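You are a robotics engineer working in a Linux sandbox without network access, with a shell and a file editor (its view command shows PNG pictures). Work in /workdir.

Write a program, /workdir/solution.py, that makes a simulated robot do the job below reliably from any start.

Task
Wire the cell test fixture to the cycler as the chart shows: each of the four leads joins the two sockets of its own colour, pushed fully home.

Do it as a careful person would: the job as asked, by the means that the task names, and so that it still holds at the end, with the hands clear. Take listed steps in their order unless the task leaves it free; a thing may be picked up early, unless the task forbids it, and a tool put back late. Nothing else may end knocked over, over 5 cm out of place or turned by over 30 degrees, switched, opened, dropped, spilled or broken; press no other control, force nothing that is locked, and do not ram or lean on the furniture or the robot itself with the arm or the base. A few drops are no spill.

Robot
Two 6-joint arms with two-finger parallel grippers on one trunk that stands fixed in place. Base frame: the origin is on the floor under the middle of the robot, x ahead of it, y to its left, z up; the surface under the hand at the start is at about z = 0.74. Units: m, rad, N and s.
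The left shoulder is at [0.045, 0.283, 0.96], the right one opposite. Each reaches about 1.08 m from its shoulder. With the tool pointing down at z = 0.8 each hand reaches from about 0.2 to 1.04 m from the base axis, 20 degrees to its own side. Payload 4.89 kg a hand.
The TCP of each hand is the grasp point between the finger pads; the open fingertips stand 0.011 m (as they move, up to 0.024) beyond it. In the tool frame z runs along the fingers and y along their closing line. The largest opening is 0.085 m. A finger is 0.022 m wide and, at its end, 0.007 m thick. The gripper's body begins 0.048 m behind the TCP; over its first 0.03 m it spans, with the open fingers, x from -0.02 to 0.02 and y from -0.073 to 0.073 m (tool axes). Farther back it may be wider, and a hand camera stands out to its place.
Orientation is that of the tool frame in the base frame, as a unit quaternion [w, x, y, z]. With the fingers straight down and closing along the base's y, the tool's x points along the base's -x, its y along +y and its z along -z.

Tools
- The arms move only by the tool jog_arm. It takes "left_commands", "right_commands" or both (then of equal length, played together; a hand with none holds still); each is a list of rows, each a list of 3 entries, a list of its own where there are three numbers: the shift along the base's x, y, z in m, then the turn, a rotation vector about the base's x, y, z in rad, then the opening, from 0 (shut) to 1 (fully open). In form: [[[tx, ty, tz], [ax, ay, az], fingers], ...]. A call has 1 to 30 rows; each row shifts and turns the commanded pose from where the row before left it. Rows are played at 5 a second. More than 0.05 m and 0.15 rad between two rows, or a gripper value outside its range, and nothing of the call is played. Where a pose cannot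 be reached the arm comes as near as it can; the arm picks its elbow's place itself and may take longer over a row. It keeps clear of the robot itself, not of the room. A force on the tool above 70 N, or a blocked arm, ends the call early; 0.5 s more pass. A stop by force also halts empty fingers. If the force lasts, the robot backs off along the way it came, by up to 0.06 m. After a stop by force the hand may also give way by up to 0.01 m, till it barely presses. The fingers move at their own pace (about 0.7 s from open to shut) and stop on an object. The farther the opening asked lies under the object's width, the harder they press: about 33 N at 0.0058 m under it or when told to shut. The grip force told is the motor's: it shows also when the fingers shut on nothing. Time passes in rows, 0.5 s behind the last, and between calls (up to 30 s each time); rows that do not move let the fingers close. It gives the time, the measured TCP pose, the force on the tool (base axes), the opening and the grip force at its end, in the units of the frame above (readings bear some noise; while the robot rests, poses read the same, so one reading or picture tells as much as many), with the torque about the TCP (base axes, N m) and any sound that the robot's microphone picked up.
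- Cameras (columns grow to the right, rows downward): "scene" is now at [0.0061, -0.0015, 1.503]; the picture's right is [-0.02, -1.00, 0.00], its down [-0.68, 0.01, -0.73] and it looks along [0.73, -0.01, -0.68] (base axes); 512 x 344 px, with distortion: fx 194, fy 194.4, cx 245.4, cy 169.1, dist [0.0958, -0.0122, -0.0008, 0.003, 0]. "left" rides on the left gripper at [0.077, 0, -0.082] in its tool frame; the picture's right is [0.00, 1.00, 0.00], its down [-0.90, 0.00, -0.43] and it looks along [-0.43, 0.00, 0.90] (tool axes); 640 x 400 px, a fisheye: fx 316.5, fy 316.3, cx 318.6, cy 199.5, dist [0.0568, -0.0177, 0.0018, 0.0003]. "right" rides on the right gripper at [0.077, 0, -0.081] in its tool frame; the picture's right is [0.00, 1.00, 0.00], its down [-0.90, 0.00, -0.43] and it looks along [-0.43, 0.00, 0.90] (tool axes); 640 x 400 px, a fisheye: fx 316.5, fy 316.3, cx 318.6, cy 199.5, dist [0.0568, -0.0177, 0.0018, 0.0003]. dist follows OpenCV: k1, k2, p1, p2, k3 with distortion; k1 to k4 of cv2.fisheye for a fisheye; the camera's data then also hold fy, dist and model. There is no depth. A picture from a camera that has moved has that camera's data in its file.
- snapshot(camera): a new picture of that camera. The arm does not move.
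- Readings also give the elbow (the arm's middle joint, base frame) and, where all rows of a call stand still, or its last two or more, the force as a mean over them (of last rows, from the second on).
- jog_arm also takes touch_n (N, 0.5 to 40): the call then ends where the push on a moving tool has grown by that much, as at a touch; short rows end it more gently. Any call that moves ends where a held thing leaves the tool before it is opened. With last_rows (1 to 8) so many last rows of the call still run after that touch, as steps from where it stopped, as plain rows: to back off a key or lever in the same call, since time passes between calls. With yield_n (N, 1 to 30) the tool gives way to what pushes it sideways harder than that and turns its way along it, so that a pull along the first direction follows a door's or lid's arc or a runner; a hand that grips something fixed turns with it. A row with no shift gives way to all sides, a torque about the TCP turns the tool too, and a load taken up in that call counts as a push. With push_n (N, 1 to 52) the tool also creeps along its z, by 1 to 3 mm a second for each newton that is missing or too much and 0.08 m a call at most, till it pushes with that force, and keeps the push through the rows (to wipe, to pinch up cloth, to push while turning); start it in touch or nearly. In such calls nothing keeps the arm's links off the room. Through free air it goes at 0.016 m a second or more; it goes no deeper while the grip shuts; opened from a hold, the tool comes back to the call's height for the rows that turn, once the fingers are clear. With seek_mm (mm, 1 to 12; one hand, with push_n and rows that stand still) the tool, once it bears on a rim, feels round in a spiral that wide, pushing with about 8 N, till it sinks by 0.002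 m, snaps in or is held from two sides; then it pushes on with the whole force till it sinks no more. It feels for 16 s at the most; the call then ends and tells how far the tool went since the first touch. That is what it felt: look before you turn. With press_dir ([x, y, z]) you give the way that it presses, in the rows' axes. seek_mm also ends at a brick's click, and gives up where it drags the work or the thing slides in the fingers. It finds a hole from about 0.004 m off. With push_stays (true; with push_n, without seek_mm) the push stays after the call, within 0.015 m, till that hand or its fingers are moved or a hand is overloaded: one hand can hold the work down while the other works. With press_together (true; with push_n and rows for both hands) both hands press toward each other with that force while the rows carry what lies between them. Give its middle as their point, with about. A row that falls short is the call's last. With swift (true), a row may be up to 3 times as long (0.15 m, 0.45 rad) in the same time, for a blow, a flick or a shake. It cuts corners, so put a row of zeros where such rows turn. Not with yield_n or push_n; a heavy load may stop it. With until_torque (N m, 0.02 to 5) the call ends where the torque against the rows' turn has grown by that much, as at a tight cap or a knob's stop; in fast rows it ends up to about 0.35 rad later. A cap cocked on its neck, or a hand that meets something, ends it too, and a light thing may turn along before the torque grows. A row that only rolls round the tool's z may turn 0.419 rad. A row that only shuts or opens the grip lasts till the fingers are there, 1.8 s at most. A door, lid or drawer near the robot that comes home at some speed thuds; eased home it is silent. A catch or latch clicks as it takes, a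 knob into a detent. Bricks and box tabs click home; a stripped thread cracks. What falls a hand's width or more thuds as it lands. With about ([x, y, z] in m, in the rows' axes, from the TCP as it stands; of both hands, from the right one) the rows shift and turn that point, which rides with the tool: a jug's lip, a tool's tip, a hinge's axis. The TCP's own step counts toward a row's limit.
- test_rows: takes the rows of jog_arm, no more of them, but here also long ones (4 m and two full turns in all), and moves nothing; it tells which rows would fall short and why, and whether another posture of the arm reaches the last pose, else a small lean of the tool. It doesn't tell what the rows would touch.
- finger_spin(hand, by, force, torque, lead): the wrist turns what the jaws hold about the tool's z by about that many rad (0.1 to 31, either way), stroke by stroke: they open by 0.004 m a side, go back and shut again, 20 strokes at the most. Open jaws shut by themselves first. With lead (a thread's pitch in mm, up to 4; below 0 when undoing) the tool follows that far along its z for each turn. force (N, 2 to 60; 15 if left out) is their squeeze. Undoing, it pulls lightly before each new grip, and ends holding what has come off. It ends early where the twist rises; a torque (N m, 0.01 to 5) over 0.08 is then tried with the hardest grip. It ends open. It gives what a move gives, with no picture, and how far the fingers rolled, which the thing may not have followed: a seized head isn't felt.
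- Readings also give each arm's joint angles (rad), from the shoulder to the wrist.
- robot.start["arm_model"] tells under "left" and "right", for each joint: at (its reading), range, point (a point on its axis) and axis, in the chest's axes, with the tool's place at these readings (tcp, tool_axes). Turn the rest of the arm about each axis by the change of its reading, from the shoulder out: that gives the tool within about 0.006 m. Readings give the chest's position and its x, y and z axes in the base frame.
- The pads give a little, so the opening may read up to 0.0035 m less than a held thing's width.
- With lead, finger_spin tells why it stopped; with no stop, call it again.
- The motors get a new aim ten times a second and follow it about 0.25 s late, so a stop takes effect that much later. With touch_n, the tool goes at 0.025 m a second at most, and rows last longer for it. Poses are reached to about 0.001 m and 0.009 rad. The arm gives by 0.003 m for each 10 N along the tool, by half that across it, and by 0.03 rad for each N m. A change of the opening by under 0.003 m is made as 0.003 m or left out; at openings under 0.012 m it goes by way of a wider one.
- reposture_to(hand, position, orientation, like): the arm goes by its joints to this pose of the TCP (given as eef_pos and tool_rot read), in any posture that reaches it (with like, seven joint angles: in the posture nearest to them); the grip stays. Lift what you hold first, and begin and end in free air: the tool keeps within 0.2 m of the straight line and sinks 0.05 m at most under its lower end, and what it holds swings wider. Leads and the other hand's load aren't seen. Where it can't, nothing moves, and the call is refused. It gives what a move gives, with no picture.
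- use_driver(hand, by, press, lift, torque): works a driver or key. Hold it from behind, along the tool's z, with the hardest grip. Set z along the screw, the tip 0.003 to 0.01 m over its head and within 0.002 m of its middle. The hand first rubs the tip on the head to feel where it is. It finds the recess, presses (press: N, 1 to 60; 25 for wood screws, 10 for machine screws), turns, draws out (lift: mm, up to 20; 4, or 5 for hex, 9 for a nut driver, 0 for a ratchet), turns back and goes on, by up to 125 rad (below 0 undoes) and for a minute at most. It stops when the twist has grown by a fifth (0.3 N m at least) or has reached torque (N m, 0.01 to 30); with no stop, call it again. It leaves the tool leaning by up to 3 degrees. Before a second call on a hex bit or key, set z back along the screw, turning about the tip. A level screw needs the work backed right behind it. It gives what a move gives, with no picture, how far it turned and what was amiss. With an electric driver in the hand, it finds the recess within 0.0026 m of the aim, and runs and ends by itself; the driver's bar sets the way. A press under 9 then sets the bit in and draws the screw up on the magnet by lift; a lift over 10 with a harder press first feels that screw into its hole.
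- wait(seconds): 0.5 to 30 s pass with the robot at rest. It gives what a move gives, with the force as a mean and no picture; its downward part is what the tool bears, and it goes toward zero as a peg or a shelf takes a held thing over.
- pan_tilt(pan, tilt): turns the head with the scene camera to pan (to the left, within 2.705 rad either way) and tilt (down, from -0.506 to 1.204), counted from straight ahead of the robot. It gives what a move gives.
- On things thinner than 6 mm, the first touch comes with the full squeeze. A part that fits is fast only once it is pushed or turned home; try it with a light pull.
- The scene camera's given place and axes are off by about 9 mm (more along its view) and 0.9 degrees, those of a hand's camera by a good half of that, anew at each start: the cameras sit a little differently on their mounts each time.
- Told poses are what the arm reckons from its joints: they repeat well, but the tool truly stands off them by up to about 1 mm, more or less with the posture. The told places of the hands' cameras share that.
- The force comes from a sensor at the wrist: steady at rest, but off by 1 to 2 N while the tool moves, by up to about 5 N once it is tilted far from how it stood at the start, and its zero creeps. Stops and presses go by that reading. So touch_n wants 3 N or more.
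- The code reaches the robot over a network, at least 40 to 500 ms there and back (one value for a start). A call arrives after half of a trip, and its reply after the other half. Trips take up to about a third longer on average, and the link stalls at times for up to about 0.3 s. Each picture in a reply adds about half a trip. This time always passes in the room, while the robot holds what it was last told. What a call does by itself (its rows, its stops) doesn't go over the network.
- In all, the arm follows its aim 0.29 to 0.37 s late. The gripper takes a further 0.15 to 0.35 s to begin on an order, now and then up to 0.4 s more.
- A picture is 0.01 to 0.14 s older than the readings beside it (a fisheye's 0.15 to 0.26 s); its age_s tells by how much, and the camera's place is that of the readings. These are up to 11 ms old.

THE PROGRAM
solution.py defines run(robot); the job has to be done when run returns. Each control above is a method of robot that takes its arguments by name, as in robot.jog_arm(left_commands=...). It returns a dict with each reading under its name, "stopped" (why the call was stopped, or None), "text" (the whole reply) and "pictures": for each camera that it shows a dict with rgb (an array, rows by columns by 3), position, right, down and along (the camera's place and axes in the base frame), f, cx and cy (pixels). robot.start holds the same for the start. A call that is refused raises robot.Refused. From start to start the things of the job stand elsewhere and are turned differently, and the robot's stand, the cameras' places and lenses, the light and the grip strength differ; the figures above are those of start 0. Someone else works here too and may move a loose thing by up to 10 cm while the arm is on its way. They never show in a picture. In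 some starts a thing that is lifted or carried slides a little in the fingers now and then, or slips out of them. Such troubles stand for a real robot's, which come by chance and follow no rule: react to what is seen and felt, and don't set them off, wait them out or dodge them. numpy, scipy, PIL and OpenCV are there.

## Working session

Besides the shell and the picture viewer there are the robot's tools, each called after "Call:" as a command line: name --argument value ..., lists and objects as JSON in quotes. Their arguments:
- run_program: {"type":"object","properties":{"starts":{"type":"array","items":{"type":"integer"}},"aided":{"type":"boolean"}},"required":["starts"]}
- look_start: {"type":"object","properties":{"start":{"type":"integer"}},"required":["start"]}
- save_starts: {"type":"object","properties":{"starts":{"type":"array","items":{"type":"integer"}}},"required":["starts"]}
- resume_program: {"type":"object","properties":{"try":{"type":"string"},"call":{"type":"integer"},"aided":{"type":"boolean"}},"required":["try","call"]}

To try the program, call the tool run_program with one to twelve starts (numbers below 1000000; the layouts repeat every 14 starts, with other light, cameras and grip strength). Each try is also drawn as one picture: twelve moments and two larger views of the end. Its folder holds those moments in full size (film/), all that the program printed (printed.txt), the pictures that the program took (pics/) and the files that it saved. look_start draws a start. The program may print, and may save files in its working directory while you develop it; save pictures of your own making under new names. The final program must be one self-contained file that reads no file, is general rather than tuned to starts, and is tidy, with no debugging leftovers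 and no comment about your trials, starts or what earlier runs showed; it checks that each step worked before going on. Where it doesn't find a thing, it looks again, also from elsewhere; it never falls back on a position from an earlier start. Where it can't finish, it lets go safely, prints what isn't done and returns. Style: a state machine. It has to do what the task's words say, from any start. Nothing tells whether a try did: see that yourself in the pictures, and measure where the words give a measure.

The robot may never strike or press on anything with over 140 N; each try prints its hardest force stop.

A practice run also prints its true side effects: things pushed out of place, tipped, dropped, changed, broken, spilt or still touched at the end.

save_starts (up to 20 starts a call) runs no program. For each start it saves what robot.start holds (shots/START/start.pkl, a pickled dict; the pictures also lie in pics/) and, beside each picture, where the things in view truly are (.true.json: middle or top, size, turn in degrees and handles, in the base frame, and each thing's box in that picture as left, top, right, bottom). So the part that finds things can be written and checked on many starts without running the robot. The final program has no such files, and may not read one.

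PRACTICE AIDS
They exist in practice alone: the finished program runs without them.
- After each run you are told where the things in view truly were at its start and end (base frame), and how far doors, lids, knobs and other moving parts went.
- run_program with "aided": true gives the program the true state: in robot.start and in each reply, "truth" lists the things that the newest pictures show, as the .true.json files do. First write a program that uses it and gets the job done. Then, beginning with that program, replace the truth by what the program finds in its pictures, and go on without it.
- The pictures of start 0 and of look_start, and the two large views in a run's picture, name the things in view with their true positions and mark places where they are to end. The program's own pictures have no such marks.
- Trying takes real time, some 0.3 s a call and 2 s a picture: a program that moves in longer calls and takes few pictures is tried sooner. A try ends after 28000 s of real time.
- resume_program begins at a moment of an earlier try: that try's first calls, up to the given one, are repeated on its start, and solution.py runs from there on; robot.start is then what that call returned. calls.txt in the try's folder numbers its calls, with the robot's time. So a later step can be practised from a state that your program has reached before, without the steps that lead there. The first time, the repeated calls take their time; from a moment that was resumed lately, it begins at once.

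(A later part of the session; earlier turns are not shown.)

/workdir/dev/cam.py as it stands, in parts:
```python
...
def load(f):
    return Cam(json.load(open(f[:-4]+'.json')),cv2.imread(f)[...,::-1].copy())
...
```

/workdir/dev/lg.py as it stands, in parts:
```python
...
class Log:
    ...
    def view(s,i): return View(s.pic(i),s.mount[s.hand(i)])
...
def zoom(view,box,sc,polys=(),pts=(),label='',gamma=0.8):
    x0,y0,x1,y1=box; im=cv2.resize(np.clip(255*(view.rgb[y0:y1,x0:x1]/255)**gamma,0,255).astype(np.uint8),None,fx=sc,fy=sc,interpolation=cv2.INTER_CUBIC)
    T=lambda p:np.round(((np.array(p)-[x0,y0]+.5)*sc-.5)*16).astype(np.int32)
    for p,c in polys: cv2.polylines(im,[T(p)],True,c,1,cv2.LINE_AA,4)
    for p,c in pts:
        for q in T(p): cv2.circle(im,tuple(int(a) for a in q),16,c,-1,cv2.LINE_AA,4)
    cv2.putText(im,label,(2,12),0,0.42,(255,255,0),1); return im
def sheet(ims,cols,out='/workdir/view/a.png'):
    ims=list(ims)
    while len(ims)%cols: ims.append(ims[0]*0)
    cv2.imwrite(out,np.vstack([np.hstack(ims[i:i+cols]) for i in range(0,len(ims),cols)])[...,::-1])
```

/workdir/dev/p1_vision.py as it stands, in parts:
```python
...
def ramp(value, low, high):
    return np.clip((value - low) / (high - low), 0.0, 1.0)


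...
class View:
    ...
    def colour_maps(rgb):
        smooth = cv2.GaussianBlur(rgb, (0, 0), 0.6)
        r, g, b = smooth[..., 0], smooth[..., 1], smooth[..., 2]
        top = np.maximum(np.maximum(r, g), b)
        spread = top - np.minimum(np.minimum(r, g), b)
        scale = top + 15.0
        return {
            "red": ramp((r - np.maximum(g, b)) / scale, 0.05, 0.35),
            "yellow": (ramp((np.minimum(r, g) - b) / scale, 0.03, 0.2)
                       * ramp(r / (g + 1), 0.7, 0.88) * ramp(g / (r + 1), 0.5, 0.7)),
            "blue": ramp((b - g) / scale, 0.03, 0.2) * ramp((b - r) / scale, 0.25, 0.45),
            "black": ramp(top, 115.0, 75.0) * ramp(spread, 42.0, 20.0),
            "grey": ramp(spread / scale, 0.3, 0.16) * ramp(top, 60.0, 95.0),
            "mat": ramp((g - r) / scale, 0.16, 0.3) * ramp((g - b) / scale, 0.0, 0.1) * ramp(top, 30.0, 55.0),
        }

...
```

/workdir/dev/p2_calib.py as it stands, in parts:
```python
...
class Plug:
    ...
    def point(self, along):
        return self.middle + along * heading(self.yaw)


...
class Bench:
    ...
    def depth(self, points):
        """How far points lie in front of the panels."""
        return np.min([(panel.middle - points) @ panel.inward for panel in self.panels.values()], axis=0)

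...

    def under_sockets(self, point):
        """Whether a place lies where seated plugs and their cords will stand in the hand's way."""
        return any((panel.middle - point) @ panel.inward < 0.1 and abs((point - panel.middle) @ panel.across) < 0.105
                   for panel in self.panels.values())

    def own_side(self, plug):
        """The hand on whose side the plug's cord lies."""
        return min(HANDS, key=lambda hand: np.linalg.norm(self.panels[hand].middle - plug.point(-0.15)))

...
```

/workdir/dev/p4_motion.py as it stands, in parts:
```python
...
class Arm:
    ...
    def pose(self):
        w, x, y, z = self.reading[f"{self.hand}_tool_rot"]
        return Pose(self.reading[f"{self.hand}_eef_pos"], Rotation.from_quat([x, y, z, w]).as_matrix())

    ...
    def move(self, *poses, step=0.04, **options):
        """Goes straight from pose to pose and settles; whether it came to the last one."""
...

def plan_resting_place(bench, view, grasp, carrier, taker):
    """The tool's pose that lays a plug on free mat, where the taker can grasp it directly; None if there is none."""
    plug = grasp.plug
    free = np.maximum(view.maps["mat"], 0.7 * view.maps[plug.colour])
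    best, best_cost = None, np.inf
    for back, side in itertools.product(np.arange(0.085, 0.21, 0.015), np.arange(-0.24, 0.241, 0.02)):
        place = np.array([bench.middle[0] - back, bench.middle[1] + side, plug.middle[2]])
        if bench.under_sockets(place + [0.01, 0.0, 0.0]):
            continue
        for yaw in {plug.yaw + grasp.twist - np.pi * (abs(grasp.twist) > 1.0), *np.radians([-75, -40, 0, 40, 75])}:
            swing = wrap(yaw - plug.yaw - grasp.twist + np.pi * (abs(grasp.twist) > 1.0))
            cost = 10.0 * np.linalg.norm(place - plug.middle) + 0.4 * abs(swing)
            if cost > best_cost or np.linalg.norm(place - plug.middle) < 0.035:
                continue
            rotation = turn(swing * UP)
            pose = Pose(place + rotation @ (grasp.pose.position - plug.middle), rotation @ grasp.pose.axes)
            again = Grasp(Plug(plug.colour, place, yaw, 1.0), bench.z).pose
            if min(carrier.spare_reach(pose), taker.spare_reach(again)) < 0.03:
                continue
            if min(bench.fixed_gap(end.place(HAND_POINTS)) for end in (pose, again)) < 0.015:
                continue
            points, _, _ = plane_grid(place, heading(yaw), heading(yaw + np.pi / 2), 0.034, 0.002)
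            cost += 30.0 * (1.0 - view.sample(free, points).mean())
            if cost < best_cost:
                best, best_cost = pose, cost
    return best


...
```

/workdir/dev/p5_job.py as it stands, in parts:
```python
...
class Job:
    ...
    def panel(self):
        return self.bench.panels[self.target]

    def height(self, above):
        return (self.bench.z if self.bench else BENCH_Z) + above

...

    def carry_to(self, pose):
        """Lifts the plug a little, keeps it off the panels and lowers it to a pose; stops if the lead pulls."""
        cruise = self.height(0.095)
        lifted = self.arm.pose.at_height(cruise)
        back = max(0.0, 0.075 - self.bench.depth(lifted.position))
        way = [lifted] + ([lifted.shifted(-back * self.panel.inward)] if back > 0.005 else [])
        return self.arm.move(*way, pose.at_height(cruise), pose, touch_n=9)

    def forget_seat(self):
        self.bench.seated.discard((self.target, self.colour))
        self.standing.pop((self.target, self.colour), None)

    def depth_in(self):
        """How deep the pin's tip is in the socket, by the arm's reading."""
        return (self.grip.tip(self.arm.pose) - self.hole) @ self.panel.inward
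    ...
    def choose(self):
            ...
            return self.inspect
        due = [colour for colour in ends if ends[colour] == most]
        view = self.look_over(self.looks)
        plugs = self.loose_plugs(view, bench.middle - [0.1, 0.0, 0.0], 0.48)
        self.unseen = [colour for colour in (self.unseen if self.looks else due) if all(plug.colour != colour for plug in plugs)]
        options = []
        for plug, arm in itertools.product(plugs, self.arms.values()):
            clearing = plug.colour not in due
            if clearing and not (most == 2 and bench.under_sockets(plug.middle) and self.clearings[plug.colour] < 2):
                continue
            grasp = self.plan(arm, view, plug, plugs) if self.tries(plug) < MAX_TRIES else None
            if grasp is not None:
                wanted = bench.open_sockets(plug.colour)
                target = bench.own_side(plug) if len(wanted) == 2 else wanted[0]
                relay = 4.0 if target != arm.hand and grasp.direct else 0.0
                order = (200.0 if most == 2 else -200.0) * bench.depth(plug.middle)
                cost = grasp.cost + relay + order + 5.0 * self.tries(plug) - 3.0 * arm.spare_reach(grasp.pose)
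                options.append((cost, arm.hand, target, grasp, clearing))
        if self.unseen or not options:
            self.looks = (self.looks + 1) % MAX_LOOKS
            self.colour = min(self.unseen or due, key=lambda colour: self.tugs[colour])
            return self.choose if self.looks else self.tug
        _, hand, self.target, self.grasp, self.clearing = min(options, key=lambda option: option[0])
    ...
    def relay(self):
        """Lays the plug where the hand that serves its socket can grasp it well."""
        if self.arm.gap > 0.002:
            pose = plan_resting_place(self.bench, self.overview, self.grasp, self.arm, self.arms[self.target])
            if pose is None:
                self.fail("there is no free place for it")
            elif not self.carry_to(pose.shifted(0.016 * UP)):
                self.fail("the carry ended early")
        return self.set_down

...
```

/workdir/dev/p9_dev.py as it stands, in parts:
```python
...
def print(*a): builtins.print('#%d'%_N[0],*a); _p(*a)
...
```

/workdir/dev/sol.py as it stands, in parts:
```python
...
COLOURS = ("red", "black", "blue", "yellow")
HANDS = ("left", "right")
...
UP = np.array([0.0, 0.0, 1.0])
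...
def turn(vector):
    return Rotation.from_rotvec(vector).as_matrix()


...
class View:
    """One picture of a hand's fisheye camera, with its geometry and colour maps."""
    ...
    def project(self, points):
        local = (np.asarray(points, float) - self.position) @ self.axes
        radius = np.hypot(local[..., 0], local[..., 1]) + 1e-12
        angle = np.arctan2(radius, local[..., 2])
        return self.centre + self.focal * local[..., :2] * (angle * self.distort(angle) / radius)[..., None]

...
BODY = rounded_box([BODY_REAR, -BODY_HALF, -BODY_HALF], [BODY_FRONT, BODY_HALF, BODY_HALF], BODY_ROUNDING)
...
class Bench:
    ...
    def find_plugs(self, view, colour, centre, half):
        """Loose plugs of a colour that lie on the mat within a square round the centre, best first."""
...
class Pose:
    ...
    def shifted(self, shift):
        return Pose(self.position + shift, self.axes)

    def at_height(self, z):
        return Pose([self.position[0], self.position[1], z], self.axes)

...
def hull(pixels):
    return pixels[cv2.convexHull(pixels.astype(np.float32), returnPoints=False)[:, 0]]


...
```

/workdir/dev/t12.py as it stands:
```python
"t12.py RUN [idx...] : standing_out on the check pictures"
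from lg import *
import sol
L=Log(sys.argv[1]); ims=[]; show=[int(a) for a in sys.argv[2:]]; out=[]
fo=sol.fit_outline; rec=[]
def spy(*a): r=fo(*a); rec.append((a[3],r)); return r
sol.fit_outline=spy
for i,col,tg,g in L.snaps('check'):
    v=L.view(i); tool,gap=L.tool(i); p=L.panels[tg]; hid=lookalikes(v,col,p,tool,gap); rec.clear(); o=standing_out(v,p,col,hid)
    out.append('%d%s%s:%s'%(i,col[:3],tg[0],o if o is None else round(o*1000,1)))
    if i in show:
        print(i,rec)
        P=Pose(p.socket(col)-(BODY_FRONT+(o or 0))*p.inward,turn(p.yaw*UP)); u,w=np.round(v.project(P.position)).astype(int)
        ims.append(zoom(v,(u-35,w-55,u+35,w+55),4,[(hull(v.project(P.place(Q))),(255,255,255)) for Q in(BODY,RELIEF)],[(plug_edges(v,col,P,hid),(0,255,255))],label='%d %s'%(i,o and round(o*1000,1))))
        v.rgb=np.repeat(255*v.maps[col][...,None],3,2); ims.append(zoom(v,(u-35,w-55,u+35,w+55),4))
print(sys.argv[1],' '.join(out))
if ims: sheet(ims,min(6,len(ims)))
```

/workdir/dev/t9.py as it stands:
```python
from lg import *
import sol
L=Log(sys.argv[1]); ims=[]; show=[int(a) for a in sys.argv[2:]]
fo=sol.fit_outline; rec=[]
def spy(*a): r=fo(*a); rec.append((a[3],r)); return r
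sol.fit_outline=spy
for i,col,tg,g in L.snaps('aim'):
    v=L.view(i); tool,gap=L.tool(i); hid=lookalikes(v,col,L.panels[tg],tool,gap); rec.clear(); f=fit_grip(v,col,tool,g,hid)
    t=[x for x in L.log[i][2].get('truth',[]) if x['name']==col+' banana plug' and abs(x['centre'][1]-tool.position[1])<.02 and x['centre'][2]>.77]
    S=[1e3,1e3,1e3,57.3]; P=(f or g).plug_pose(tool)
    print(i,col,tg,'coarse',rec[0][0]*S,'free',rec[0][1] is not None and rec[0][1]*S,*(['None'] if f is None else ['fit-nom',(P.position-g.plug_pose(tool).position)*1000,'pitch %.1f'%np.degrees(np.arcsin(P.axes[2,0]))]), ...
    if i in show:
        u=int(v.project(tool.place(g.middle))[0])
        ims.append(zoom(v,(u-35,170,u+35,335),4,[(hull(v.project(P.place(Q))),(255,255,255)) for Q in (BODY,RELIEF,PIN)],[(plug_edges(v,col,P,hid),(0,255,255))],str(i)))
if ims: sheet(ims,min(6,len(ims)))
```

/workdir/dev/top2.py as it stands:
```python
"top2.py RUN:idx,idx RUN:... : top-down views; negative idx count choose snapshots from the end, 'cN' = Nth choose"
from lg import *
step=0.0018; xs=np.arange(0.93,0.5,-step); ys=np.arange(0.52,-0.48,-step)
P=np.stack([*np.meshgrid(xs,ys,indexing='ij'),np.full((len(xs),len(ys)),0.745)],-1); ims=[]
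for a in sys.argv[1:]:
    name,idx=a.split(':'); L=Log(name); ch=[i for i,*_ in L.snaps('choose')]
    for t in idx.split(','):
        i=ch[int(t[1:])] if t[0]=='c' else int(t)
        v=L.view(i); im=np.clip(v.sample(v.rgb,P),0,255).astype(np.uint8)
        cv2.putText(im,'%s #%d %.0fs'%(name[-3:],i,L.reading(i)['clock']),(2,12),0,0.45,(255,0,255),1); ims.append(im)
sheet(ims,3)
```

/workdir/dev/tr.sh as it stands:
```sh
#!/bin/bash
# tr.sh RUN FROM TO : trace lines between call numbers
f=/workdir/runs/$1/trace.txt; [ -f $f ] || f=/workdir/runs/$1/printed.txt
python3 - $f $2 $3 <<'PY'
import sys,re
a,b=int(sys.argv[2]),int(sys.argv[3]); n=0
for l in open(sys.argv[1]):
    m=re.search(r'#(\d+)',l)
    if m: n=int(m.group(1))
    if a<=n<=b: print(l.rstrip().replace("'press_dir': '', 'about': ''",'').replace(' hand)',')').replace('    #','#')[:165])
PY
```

View /workdir/view/a.png

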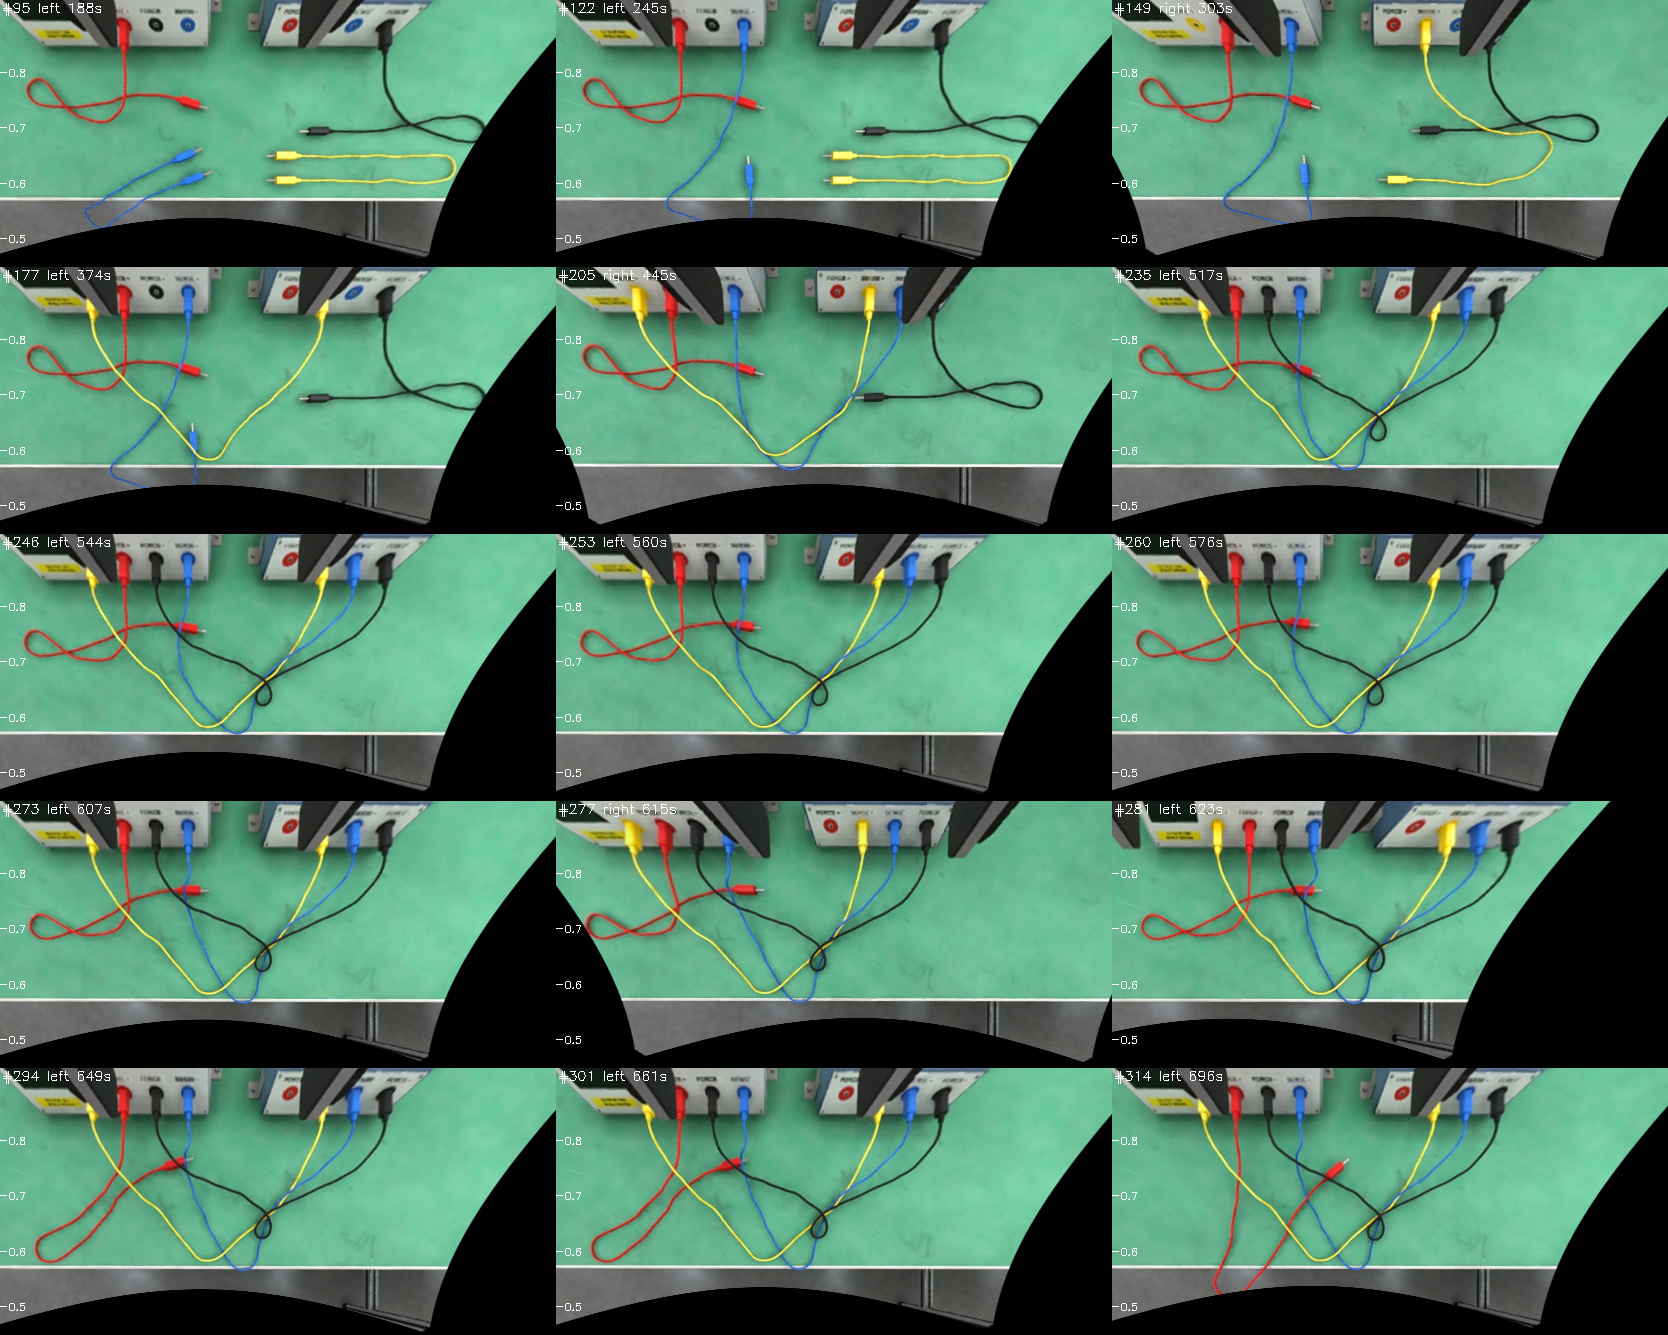

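```bash
cd /workdir/dev && grep -E "^\s+\[(choose|approach)|plug:|lead:" ../runs/015_start283/trace.txt | cut -c1-150 | sed -n 7,40p; ./tr.sh 015_start283 252 275 | grep -v "choose\|approach"; python3 top2.py 015_start283:c3,c6,c7,c8,c9,c10,c11,c12 015_start287:c4,c6,c7,c8
```

```text
  [choose #113] yellow right->right at [693.9 -94.5] yaw 97 sc 0.97 | along -8 twist 0 tilt 11 lean 0 cost 0.0 clut 0 land 0 retreat 0
yellow plug: there is no room for the fingers
  [approach #115] 
  [choose #118] yellow right->right at [692.4 -93. ] yaw 97 sc 0.94 | along -8 twist 0 tilt 11 lean 0 cost 3.0 clut 1 land 10 retreat 0
yellow plug: there is no room for the fingers
  [approach #120] 
  [choose #123] yellow right->right at [648.9 -97.5] yaw 97 sc 0.93 | along -8 twist 0 tilt 11 lean 0 cost 0.0 clut 0 land 0 retreat 0
yellow plug: there is no room for the fingers
  [approach #125] 
  [choose #128] yellow right->right at [692.9 -93.5] yaw 97 sc 0.94 | along -8 twist 0 tilt 11 lean 0 cost 0.0 clut 0 land 0 retreat 0
  [approach #130] yellow right->right at [692.4 -92.5] yaw 97 sc 0.99 | along -8 twist 0 tilt 11 lean 0 cost 0.0 clut 0 land 0 retreat 0
  [choose #155] yellow left->left at [648.9 -97. ] yaw 87 sc 0.92 | along -8 twist 0 tilt 11 lean 0 cost 0.0 clut 0 land 0 retreat 0
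  [approach #157] yellow left->left at [649.9 -95.5] yaw 88 sc 1.00 | along -8 twist 0 tilt 11 lean 0 cost 0.0 clut 0 land 0 retreat 0
  [choose #191] blue right->right at [677.4 108.5] yaw -13 sc 1.05 | along -8 twist 0 tilt 11 lean 0 cost 3.0 clut 1 land 0 retreat 35
  [approach #193] blue right->right at [676.4 109. ] yaw -12 sc 1.04 | along -8 twist 0 tilt 11 lean 0 cost 3.0 clut 1 land 0 retreat 35
  [choose #219] 
  [choose #224] red right->right at [743.9  48. ] yaw -43 sc 1.07 | along -8 twist 0 tilt 11 lean 0 cost 0.0 clut 0 land 0 retreat 0
  [approach #226] red right->right at [742.9  49.5] yaw -43 sc 1.12 | along -8 twist 0 tilt 11 lean 0 cost 0.0 clut 0 land 0 retreat 0
  [choose #253] black left->left at [792.9 -64. ] yaw 55 sc 0.73 | along -8 twist 0 tilt 11 lean 0 cost 3.0 clut 1 land -40 retreat 35
  [approach #255] black left->left at [794.9 -64. ] yaw 57 sc 0.89 | along -8 twist 0 tilt 11 lean 0 cost 3.0 clut 1 land -30 retreat 35
black plug: the fingers shut to 1.9 mm
  [choose #263] black left->left at [806.9 -41. ] yaw 55 sc 0.83 | along -8 twist 0 tilt 18 lean 0 cost 0.4 clut 0 land 0 retreat 35
  [approach #265] black left->left at [807.4 -39. ] yaw 57 sc 0.95 | along -8 twist 0 tilt 11 lean 0 cost 3.0 clut 1 land -40 retreat 35
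black plug: the carry ended early
  [choose #277] black left->left at [810.9   6.5] yaw 43 sc 1.02 | along -8 twist 0 tilt 18 lean 0 cost 0.4 clut 0 land 0 retreat 0
  [approach #279] black left->left at [810.4   8.5] yaw 38 sc 1.07 | along -8 twist 0 tilt 11 lean 0 cost 3.0 clut 1 land 50 retreat 0
  [choose #303] 
  [choose #305] 
  [choose #307] 
  [choose #309] 
  [choose #312] 
  [choose #314] 
  [choose #324] 
  [choose #326] 
#257 636s l touch=4 [0.7731, -0.0993, 0.769] [0.7, 0.0, 0.7] 0.0276 row 9 (left): touch
#258 639s l touch=6 [0.7891, -0.074, 0.7717] [0.8, -1.5, 0.9] 0.0281
black plug: the fingers shut to 1.9 mm
  [take #260] grip [-7.5  0.  22. ] tilt 11.0 gap 28.1
#267 663s l touch=4 [0.7795, -0.0829, 0.7664] [-0.5, 1.1, 0.9] 0.0281 row 9 (left): touch
#268 666s l touch=6 [0.8018, -0.0487, 0.7716] [0.2, -2.4, 0.7] 0.0283
#270 671s l touch=9 [0.7818, -0.0775, 0.7729] [-0.5, 1.6, -0.1] 0.0132
  [take #270] grip [-6.1  0.1 28.9] tilt 11.0 gap 13.2
#271 677s l touch=9 [0.7909, -0.0295, 0.835] [-0.3, -1.0, -1.4] 0.0132 row 5 (left): touch
black plug: the carry ended early
  [carry #271]
#272 678s l touch=9 [0.7905, -0.0301, 0.8343] [0.0, 0.1, -1.0] 0.0132
#273 683s l touch=4 [0.7907, -0.031, 0.7774] [-0.2, -1.2, 1.1] 0.0132 row 17 (left): touch
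  [set_down #274]
```

View /workdir/view/a.png

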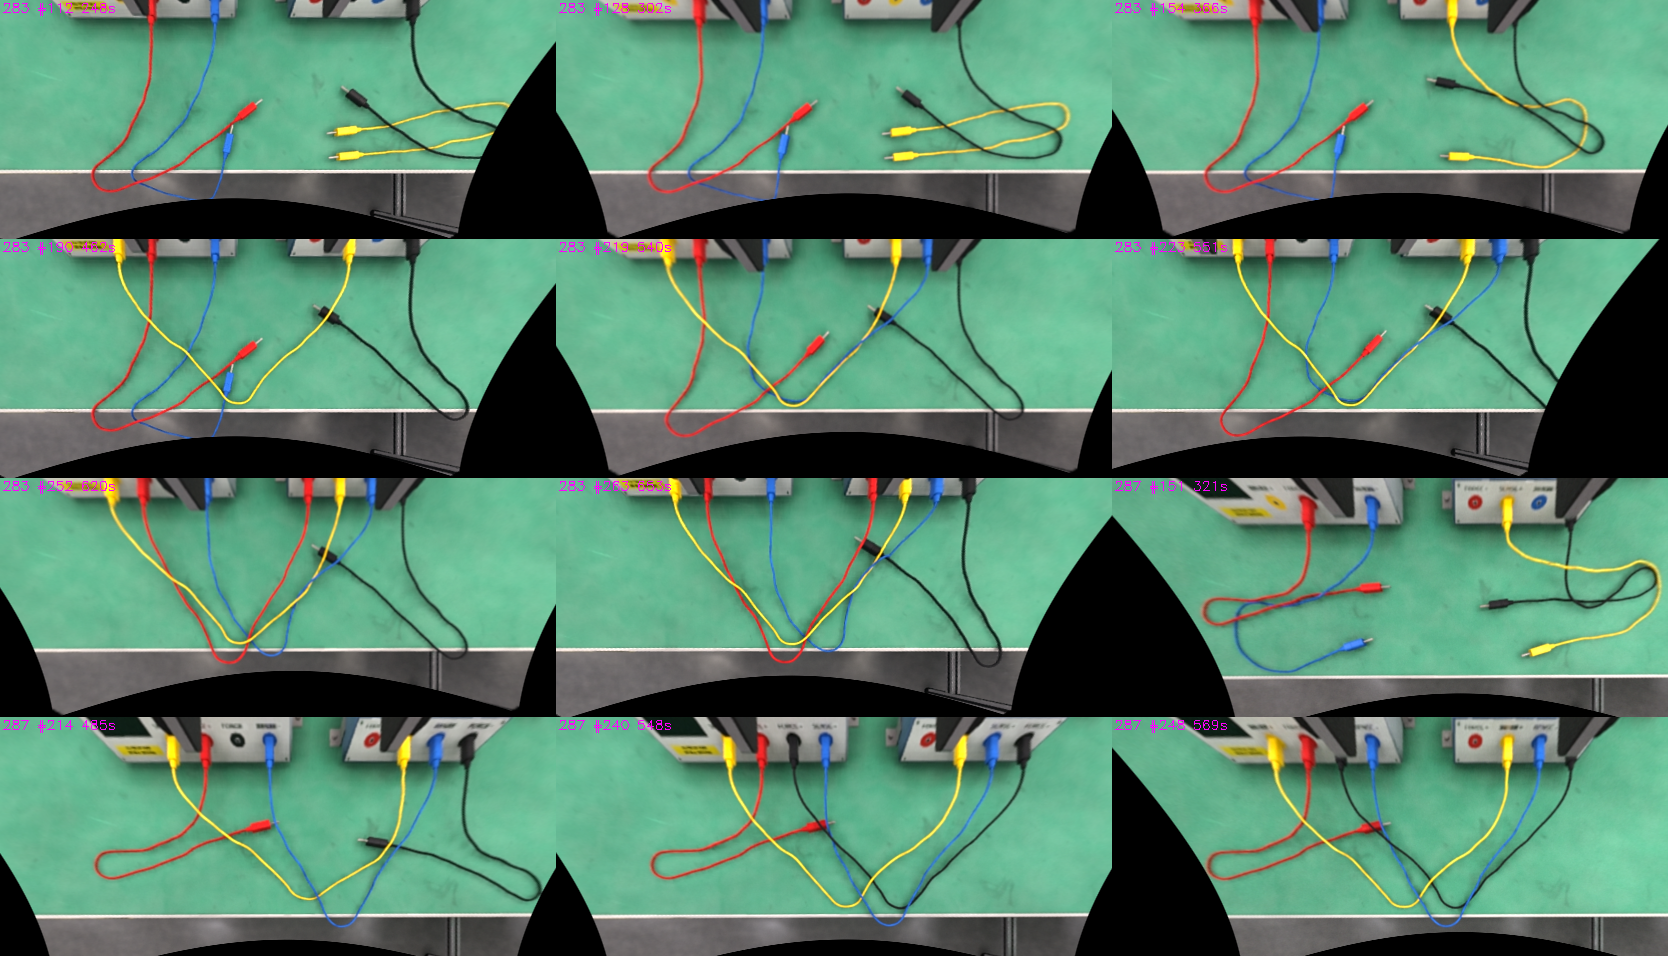

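```bash
cd /workdir/dev && cat > t17.py <<'EOF'
from lg import *
L=Log('015_start283')
ims=[]
for i in (115,120,125,130):
    v=L.view(i); b=L.bench; b.seated={('right','black'),('left','red'),('left','blue')}
    c=np.array([.693,-.094,.746]) if i!=125 else np.array([.649,-.097,.746])
    P=[p for col in COLOURS for p in b.find_plugs(v,col,c,.07)]
    print(i,[(q.colour,q.middle*1000,round(np.degrees(q.yaw)),round(q.score,2)) for q in P])
    ims.append(zoom(v,(120,0,520,330),2,label=str(i),gamma=1,polys=[(hull(v.project(BODY@turn(q.yaw*UP).T+q.middle)),(255,0,255)) for q in P]))
sheet(ims,2)
EOF
python3 t17.py
```

```text
115 [('red', array([692.5, -93.5, 746.5]), 97, 0.76), ('black', array([ 755. , -114.5,  746.5]), 52, 1.11), ('yellow', array([648. , -96. , 746.5]), 95, 1.03), ('yellow', array([692.5, -92.5, 746.5]), 97, 0.99)]
120 [('red', array([692.5, -93. , 746.5]), 97, 0.76), ('black', array([ 755.5, -114. ,  746.5]), 52, 1.12), ('yellow', array([648. , -96. , 746.5]), 95, 1.04), ('yellow', array([692.5, -92. , 746.5]), 97, 0.98)]
125 [('red', array([648.5, -97. , 746.5]), 95, 0.75), ('yellow', array([692.5, -92.5, 746.5]), 97, 1.06), ('yellow', array([648.5, -96. , 746.5]), 97, 1.0)]
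130 [('black', array([ 755. , -114.5,  746.5]), 52, 1.12), ('yellow', array([648. , -96.5, 746.5]), 95, 1.05), ('yellow', array([692.5, -92.5, 746.5]), 97, 0.99)]
```

View /workdir/view/a.png

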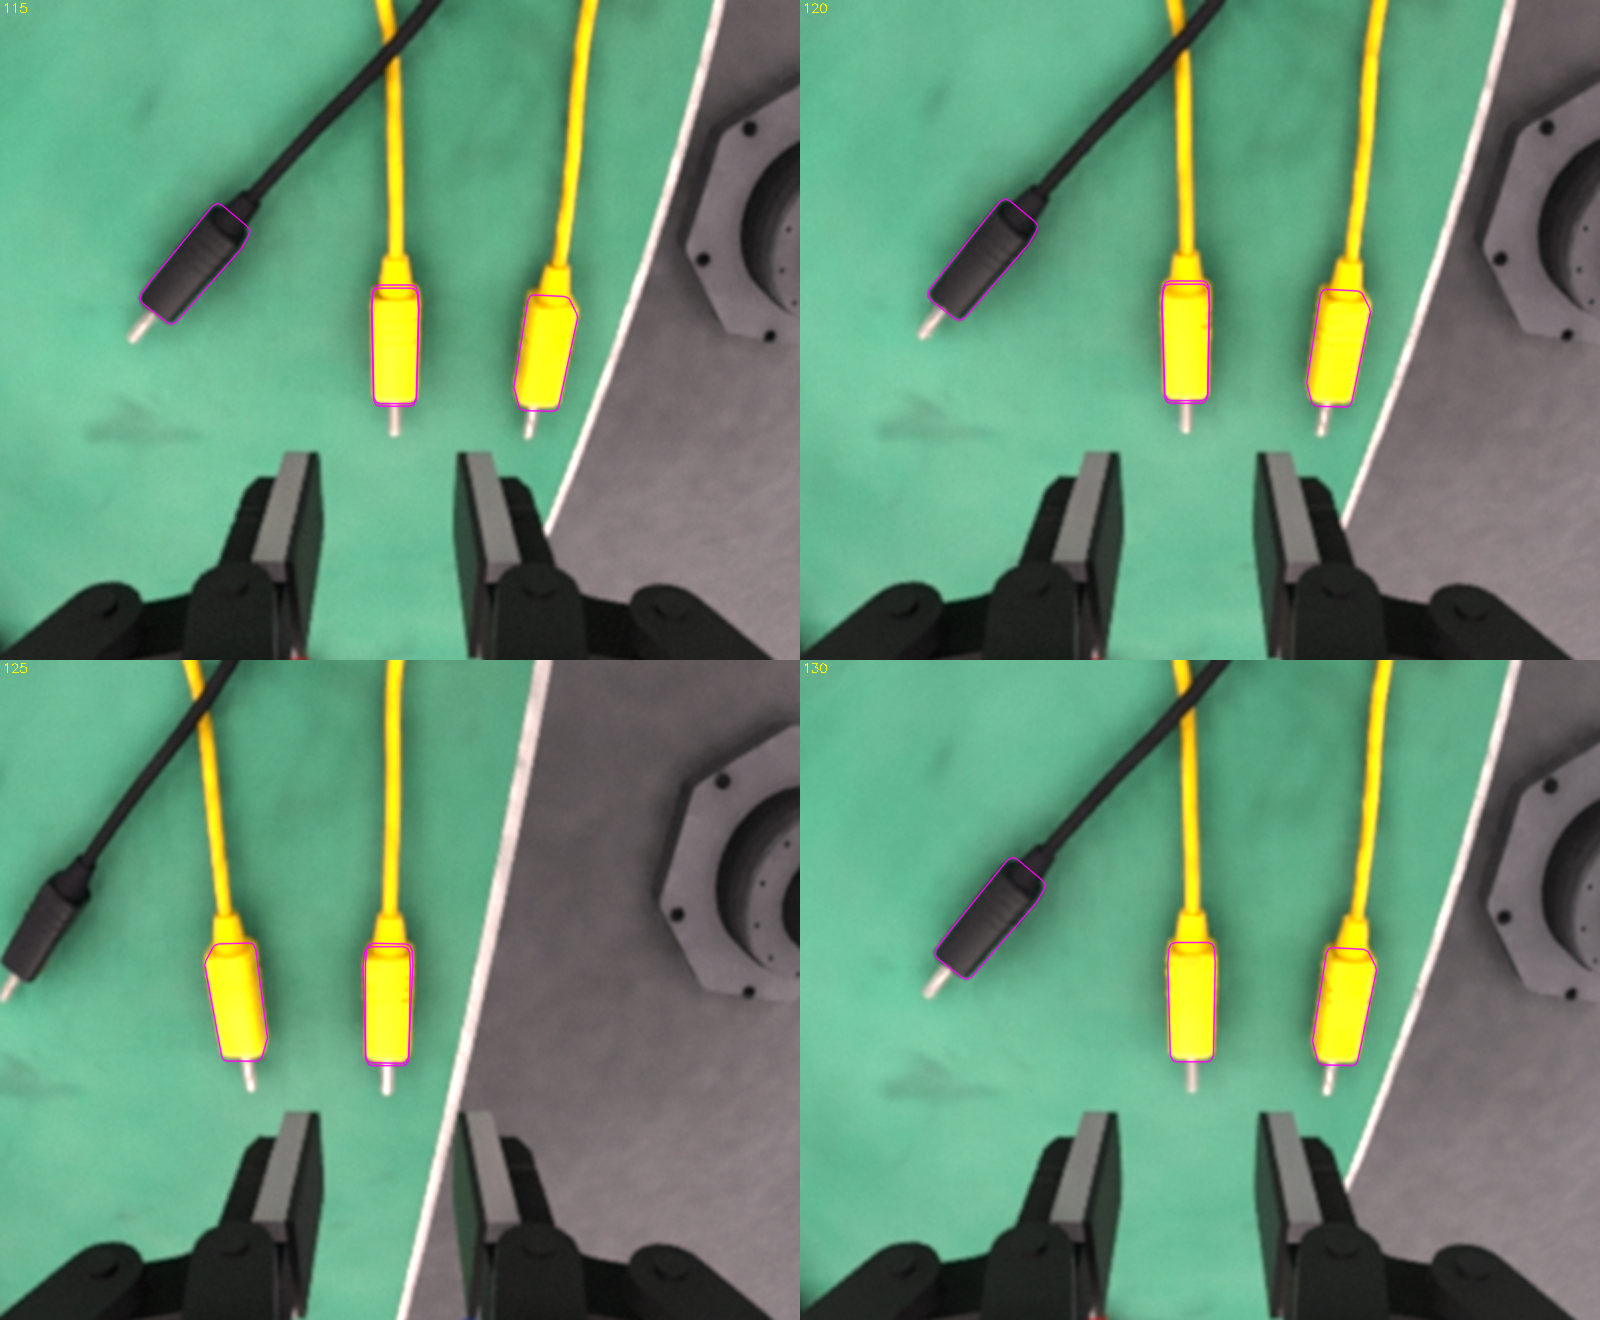

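```bash
cd /workdir/dev && cat > t20.py <<'EOF'
from lg import *
import glob,os
for d in sorted(glob.glob('../runs/01[2-9]_*')):
    n=os.path.basename(d); log=pickle.load(open(d+'/log.pkl','rb')); o=[]
    for h in HANDS:
        idx=[i for i,(a,k,r) in enumerate(log) if a=='snapshot' and k['camera']==h]
        G=[];Y=[];R=[]
        for i in idx[::3]:
            p=dict(log[i][2]['pictures'][h]); raw=cv2.imdecode(np.frombuffer(p['rgb'],np.uint8),1); p['rgb']=raw; v=View(p)
            m=raw.min(-1)>20; G.append(np.median(v.rgb[m]/raw[m],axis=0))
            y=cv2.erode(((raw[...,0]>170)&(raw[...,1]>150)&(raw[...,2]<0.55*raw[...,1])).astype(np.uint8),np.ones((5,5)))>0
            r=cv2.erode(((raw[...,0]>1.6*raw[...,1])&(raw[...,0]>90)).astype(np.uint8),np.ones((5,5)))>0
            Y+=list(np.c_[v.rgb[y],v.maps['red'][y]]); R+=list(v.rgb[r])
        Y=np.array(Y);R=np.array(R)
        o.append('gain %s-%s Yg/r %.2f Yred %.2f Rg/r %.2f'%(np.round(np.min(G,0)*100).astype(int),np.round(np.max(G,0)*100).astype(int),np.percentile(Y[:,1]/Y[:,0],2),np.percentile(Y[:,3],95),np.percentile(R[:,1]/R[:,0],98)))
    print(n[4:],' | '.join(o))
EOF
python3 t20.py
```

```text
start141 gain [91 88 89]-[127 117 118] Yg/r 0.78 Yred 0.51 Rg/r 0.30 | gain [112 113 118]-[147 142 149] Yg/r 0.78 Yred 0.51 Rg/r 0.27
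start144 gain [86 92 95]-[125 127 134] Yg/r 0.80 Yred 0.42 Rg/r 0.30 | gain [96 95 98]-[135 129 134] Yg/r 0.78 Yred 0.50 Rg/r 0.33
start145 gain [95 93 94]-[133 129 132] Yg/r 0.81 Yred 0.43 Rg/r 0.31 | gain [104 101 102]-[145 136 139] Yg/r 0.79 Yred 0.47 Rg/r 0.30
start146 gain [ 94  97 104]-[132 129 140] Yg/r 0.79 Yred 0.48 Rg/r 0.30 | gain [ 98 106 115]-[132 135 151] Yg/r 0.78 Yred 0.51 Rg/r 0.27
start142 gain [114 108 106]-[154 142 140] Yg/r 0.76 Yred 0.58 Rg/r 0.28 | gain [93 88 87]-[125 115 116] Yg/r 0.76 Yred 0.57 Rg/r 0.29
start143 gain [ 98 101 104]-[128 127 131] Yg/r 0.80 Yred 0.42 Rg/r 0.31 | gain [111 107 108]-[132 127 128] Yg/r 0.84 Yred 0.32 Rg/r 0.30
start147 gain [104  98  94]-[145 132 129] Yg/r 0.79 Yred 0.44 Rg/r 0.30 | gain [93 89 87]-[127 115 114] Yg/r 0.79 Yred 0.48 Rg/r 0.30
start148 gain [97 95 97]-[125 116 119] Yg/r 0.79 Yred 0.48 Rg/r 0.30 | gain [114 107 109]-[152 137 140] Yg/r 0.77 Yred 0.55 Rg/r 0.30
start150 gain [ 99 105 111]-[139 142 151] Yg/r 0.79 Yred 0.50 Rg/r 0.26 | gain [109 114 118]-[130 132 138] Yg/r 0.79 Yred 0.48 Rg/r 0.31
start151 gain [88 90 95]-[118 117 123] Yg/r 0.83 Yred 0.36 Rg/r 0.38 | gain [85 91 97]-[114 116 127] Yg/r 0.81 Yred 0.39 Rg/r 0.34
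start152 gain [96 97 99]-[123 118 120] Yg/r 0.79 Yred 0.44 Rg/r 0.31 | gain [96 97 97]-[118 117 117] Yg/r 0.80 Yred 0.44 Rg/r 0.30
start153 gain [98 96 97]-[128 121 123] Yg/r 0.79 Yred 0.48 Rg/r 0.30 | gain [99 96 97]-[130 123 127] Yg/r 0.78 Yred 0.50 Rg/r 0.29
start283 gain [125 116 116]-[147 135 136] Yg/r 0.85 Yred 0.31 Rg/r 0.25 | gain [135 123 123]-[137 125 125] Yg/r 0.79 Yred 0.48 Rg/r 0.28
start288 gain [ 94  99 108]-[114 116 127] Yg/r 0.88 Yred 0.03 Rg/r 0.28 | gain [ 99 103 112]-[101 105 114] Yg/r 0.85 Yred 0.28 Rg/r 0.35
start283 gain [125 116 116]-[175 155 157] Yg/r 0.75 Yred 0.61 Rg/r 0.28 | gain [133 122 123]-[179 159 162] Yg/r 0.74 Yred 0.64 Rg/r 0.27
start287 gain [118 117 123]-[161 157 170] Yg/r 0.74 Yred 0.65 Rg/r 0.29 | gain [120 118 127]-[152 145 159] Yg/r 0.76 Yred 0.58 Rg/r 0.26
start288 gain [ 93  98 106]-[141 140 154] Yg/r 0.79 Yred 0.47 Rg/r 0.32 | gain [ 94  99 108]-[123 126 139] Yg/r 0.79 Yred 0.48 Rg/r 0.34
start290 gain [ 94  96 101]-[127 125 132] Yg/r 0.78 Yred 0.49 Rg/r 0.31 | gain [108 110 110]-[130 129 130] Yg/r 0.78 Yred 0.50 Rg/r 0.30
```

```bash
cd /workdir/dev && for r in 013_start152 015_start287; do python3 t12.py $r > /tmp/old12_$r.txt; python3 t9.py $r > /tmp/old9_$r.txt; done; python3 - <<'EOF'
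p='p1_vision.py'; s=open(p).read()
s=s.replace('''"red": ramp((r - np.maximum(g, b)) / scale, 0.05, 0.35),''','''"red": ramp((r - np.maximum(g, b)) / scale, 0.05, 0.35) * ramp(np.minimum(g - b, g - 0.55 * r) / scale, 0.14, 0.04),''')
open(p,'w').write(s)
p='p2_calib.py'; s=open(p).read()
a=s.index('    def under_sockets(self, point):'); b=s.index('    def own_side(self, plug):')
s=s[:a]+'''    def off_lane(self, point):
        """How far a place lies beside the lane between the two panels, which the seated leads' cords leave free."""
        return max(0.0, abs(point[1] - self.middle[1]) - 0.035)

    def will_be_buried(self, plug):
        """Whether a plug lies where cords will come down from the sockets."""
        return self.depth(plug.middle) < 0.16 and self.off_lane(plug.point(-0.0075)) > 0.025

'''+s[b:]
open(p,'w').write(s)
p='p4_motion.py'; s=open(p).read()
s=s.replace('''def plan_resting_place(bench, view, grasp, carrier, taker):
    """The tool's pose that lays a plug on free mat, where the taker can grasp it directly; None if there is none."""''','''def plan_resting_place(bench, view, grasp, carrier, taker, lasting):
    """The tool's pose that lays a plug on free mat, where the taker can grasp it directly; None if there is none.

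    A plug that is to wait there while others are seated goes to the lane between the panels.
    """''')
s=s.replace('''itertools.product(np.arange(0.085, 0.21, 0.015), np.arange(-0.24, 0.241, 0.02))''','''itertools.product(np.arange(0.075, 0.2, 0.015), np.arange(-0.24, 0.241, 0.015))''')
s=s.replace('''        if bench.under_sockets(place + [0.01, 0.0, 0.0]):
            continue
''','''        exposure = 60.0 * (bench.off_lane(place) + max(0.0, back - 0.125)) if lasting else 0.0
''')
s=s.replace("cost = 10.0 * np.linalg.norm(place - plug.middle) + 0.4 * abs(swing)","cost = 10.0 * np.linalg.norm(place - plug.middle) + 0.4 * abs(swing) + exposure")
open(p,'w').write(s)
p='p5_job.py'; s=open(p).read()
s=s.replace("bench.under_sockets(plug.middle) and","bench.will_be_buried(plug) and")
s=s.replace("relay = 4.0 if target != arm.hand and grasp.direct else 0.0","relay = 4.0 * (target != arm.hand and grasp.direct and not clearing) + 0.5 * (arm is not self.arm)")
s=s.replace("self.arm, self.arms[self.target])","self.arm, self.arms[self.target], self.clearing)")
a=s.index('    def carry_to(self, pose):'); b=s.index('    def forget_seat(self):')
s=s[:a]+'''    def carry_to(self, pose):
        """Lifts the plug a little, keeps it off the panels and lowers it to a pose; gives up if the lead stays taut."""
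        arm, cruise = self.arm, self.height(0.095)
        for _ in range(3):
            lifted = arm.pose.at_height(cruise)
            back = max(0.0, 0.075 - self.bench.depth(lifted.position))
            way = [lifted] + ([lifted.shifted(-back * self.panel.inward)] if back > 0.005 else [])
            if arm.move(*way, pose.at_height(cruise), pose, touch_n=9):
                return True
            if arm.gap < 0.002 or np.linalg.norm(arm.force) > 4.0:
                break
        return False

'''+s[b:]
open(p,'w').write(s)
EOF
./build.sh; for r in 013_start152 015_start287; do python3 t12.py $r > /tmp/new12_$r.txt; python3 t9.py $r > /tmp/new9_$r.txt; diff /tmp/old12_$r.txt /tmp/new12_$r.txt | cut -c1-120| head -20;  diff /tmp/old9_$r.txt /tmp/new9_$r.txt | cut -c1-120 | head -12; done; python3 t17.py; python3 t20.py | tail -4
```

```text
1c1
< 013_start152 47redl:-1.1 60redl:-0.5 89redl:-0.2 126redl:-0.7 133redl:-0.7 167redr:-0.8 174redr:-0.7 195blar:-0.2 202b
---
> 013_start152 47redl:-1.1 60redl:-0.5 89redl:-0.2 126redl:-0.7 133redl:-0.7 167redr:-0.8 174redr:-0.7 195blar:-0.2 202b
2,6c2,6
< 72 red left coarse [-3.   0.4  0.   9. ] free [-2.4  0.4 -2.  10.5] fit-nom [-0.   0.4  3.2] pitch -5.7
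< 74 red left coarse [-6.   0.4  6.   6. ] free [-5.2  0.3  1.   7. ] fit-nom [4.  0.4 3.4] pitch -1.7
< 101 red left coarse [-7.5  0.4  0.   0. ] free [-6.3  0.9 -0.2  4.6] fit-nom [4.5 0.9 5.7] pitch 6.0
< 103 red left coarse [-8.2  0.4  0.   0. ] free [-8.2  0.4 -1.6  1. ] fit-nom [4.5 0.4 6.9] pitch 10.7
< 117 red left coarse [ 0.  0. -6.  3.] free [ 0.3  0.1 -1.6  0.6] fit-nom [-0.3  0.1 -0.2] pitch 0.1
---
> 72 red left coarse [-3.7  0.4  0.   9. ] free [-5.1  0.1 -0.3  8.1] fit-nom [3.  0.1 4.1] pitch -3.3
> 74 red left coarse [-6.   0.4  6.   6. ] free [-5.1  0.4  0.5  6.9] fit-nom [3.6 0.4 3.6] pitch -1.7
> 101 red left coarse [-7.5  0.4  0.   0. ] free [-6.5  0.8  0.8  3.4] fit-nom [4.5 0.9 5.7] pitch 5.9
> 103 red left coarse [-8.2  0.4  0.   0. ] free [-8.   0.4 -1.7  1.3] fit-nom [4.6 0.3 6.9] pitch 10.7
> 117 red left coarse [ 0.  0.  0. -3.] free [ 0.3  0.1 -1.3  0.2] fit-nom [-0.3  0.1 -0.2] pitch 0.1
1c1
< 38 red left coarse [-0.7  0.4 -6.   0. ] free [-0.5  0.6 -0.4 -0.2] fit-nom [0.3 0.6 0.4] pitch 0.3
---
> 38 red left coarse [-0.7  0.4 -1.   0. ] free [-0.5  0.6 -0.1 -0.3] fit-nom [0.3 0.6 0.4] pitch 0.3
3,4c3,4
< 103 blue left coarse [0.  0.4 0.  0. ] free [-0.4  0.5  0.9 -1.1] fit-nom [0.3 0.5 0.3] pitch 0.1
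< 131 yellow right coarse [ 0.  0. -6.  3.] free [ 0.6  0.1  0.2 -0.2] fit-nom [-0.4  0.1 -0.5] pitch 0.2
---
> 103 blue left coarse [0.  0.4 0.  0. ] free [-0.4  0.5  0.9 -1. ] fit-nom [0.3 0.5 0.3] pitch 0.1
> 131 yellow right coarse [ 0.  -0.4 -6.   3. ] free [ 0.6  0.1  0.2 -0.2] fit-nom [-0.4  0.1 -0.5] pitch 0.1
6c6
< 195 yellow left coarse [ 0.   0.8 -6.   3. ] free [ 0.5  0.3 -1.7  0.3] fit-nom [-0.4  0.3 -0.3] pitch 0.4
115 [('black', array([ 755. , -114.5,  746.5]), 52, 1.11), ('yellow', array([648. , -96. , 746.5]), 95, 1.03), ('yellow', array([692.5, -92.5, 746.5]), 97, 0.99)]
120 [('black', array([ 755.5, -114. ,  746.5]), 52, 1.12), ('yellow', array([648. , -96. , 746.5]), 95, 1.04), ('yellow', array([692.5, -92. , 746.5]), 97, 0.98)]
125 [('yellow', array([692.5, -92.5, 746.5]), 97, 1.06), ('yellow', array([648.5, -96. , 746.5]), 97, 1.0)]
130 [('black', array([ 755. , -114.5,  746.5]), 52, 1.12), ('yellow', array([648. , -96.5, 746.5]), 95, 1.05), ('yellow', array([692.5, -92.5, 746.5]), 97, 0.99)]
start283 gain [125 116 116]-[175 155 157] Yg/r 0.75 Yred 0.00 Rg/r 0.28 | gain [133 122 123]-[179 159 162] Yg/r 0.74 Yred 0.00 Rg/r 0.27
start287 gain [118 117 123]-[161 157 170] Yg/r 0.74 Yred 0.00 Rg/r 0.29 | gain [120 118 127]-[152 145 159] Yg/r 0.76 Yred 0.00 Rg/r 0.26
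start288 gain [ 93  98 106]-[141 140 154] Yg/r 0.79 Yred 0.00 Rg/r 0.32 | gain [ 94  99 108]-[123 126 139] Yg/r 0.79 Yred 0.00 Rg/r 0.34
start290 gain [ 94  96 101]-[127 125 132] Yg/r 0.78 Yred 0.00 Rg/r 0.31 | gain [108 110 110]-[130 129 130] Yg/r 0.78 Yred 0.00 Rg/r 0.30
```

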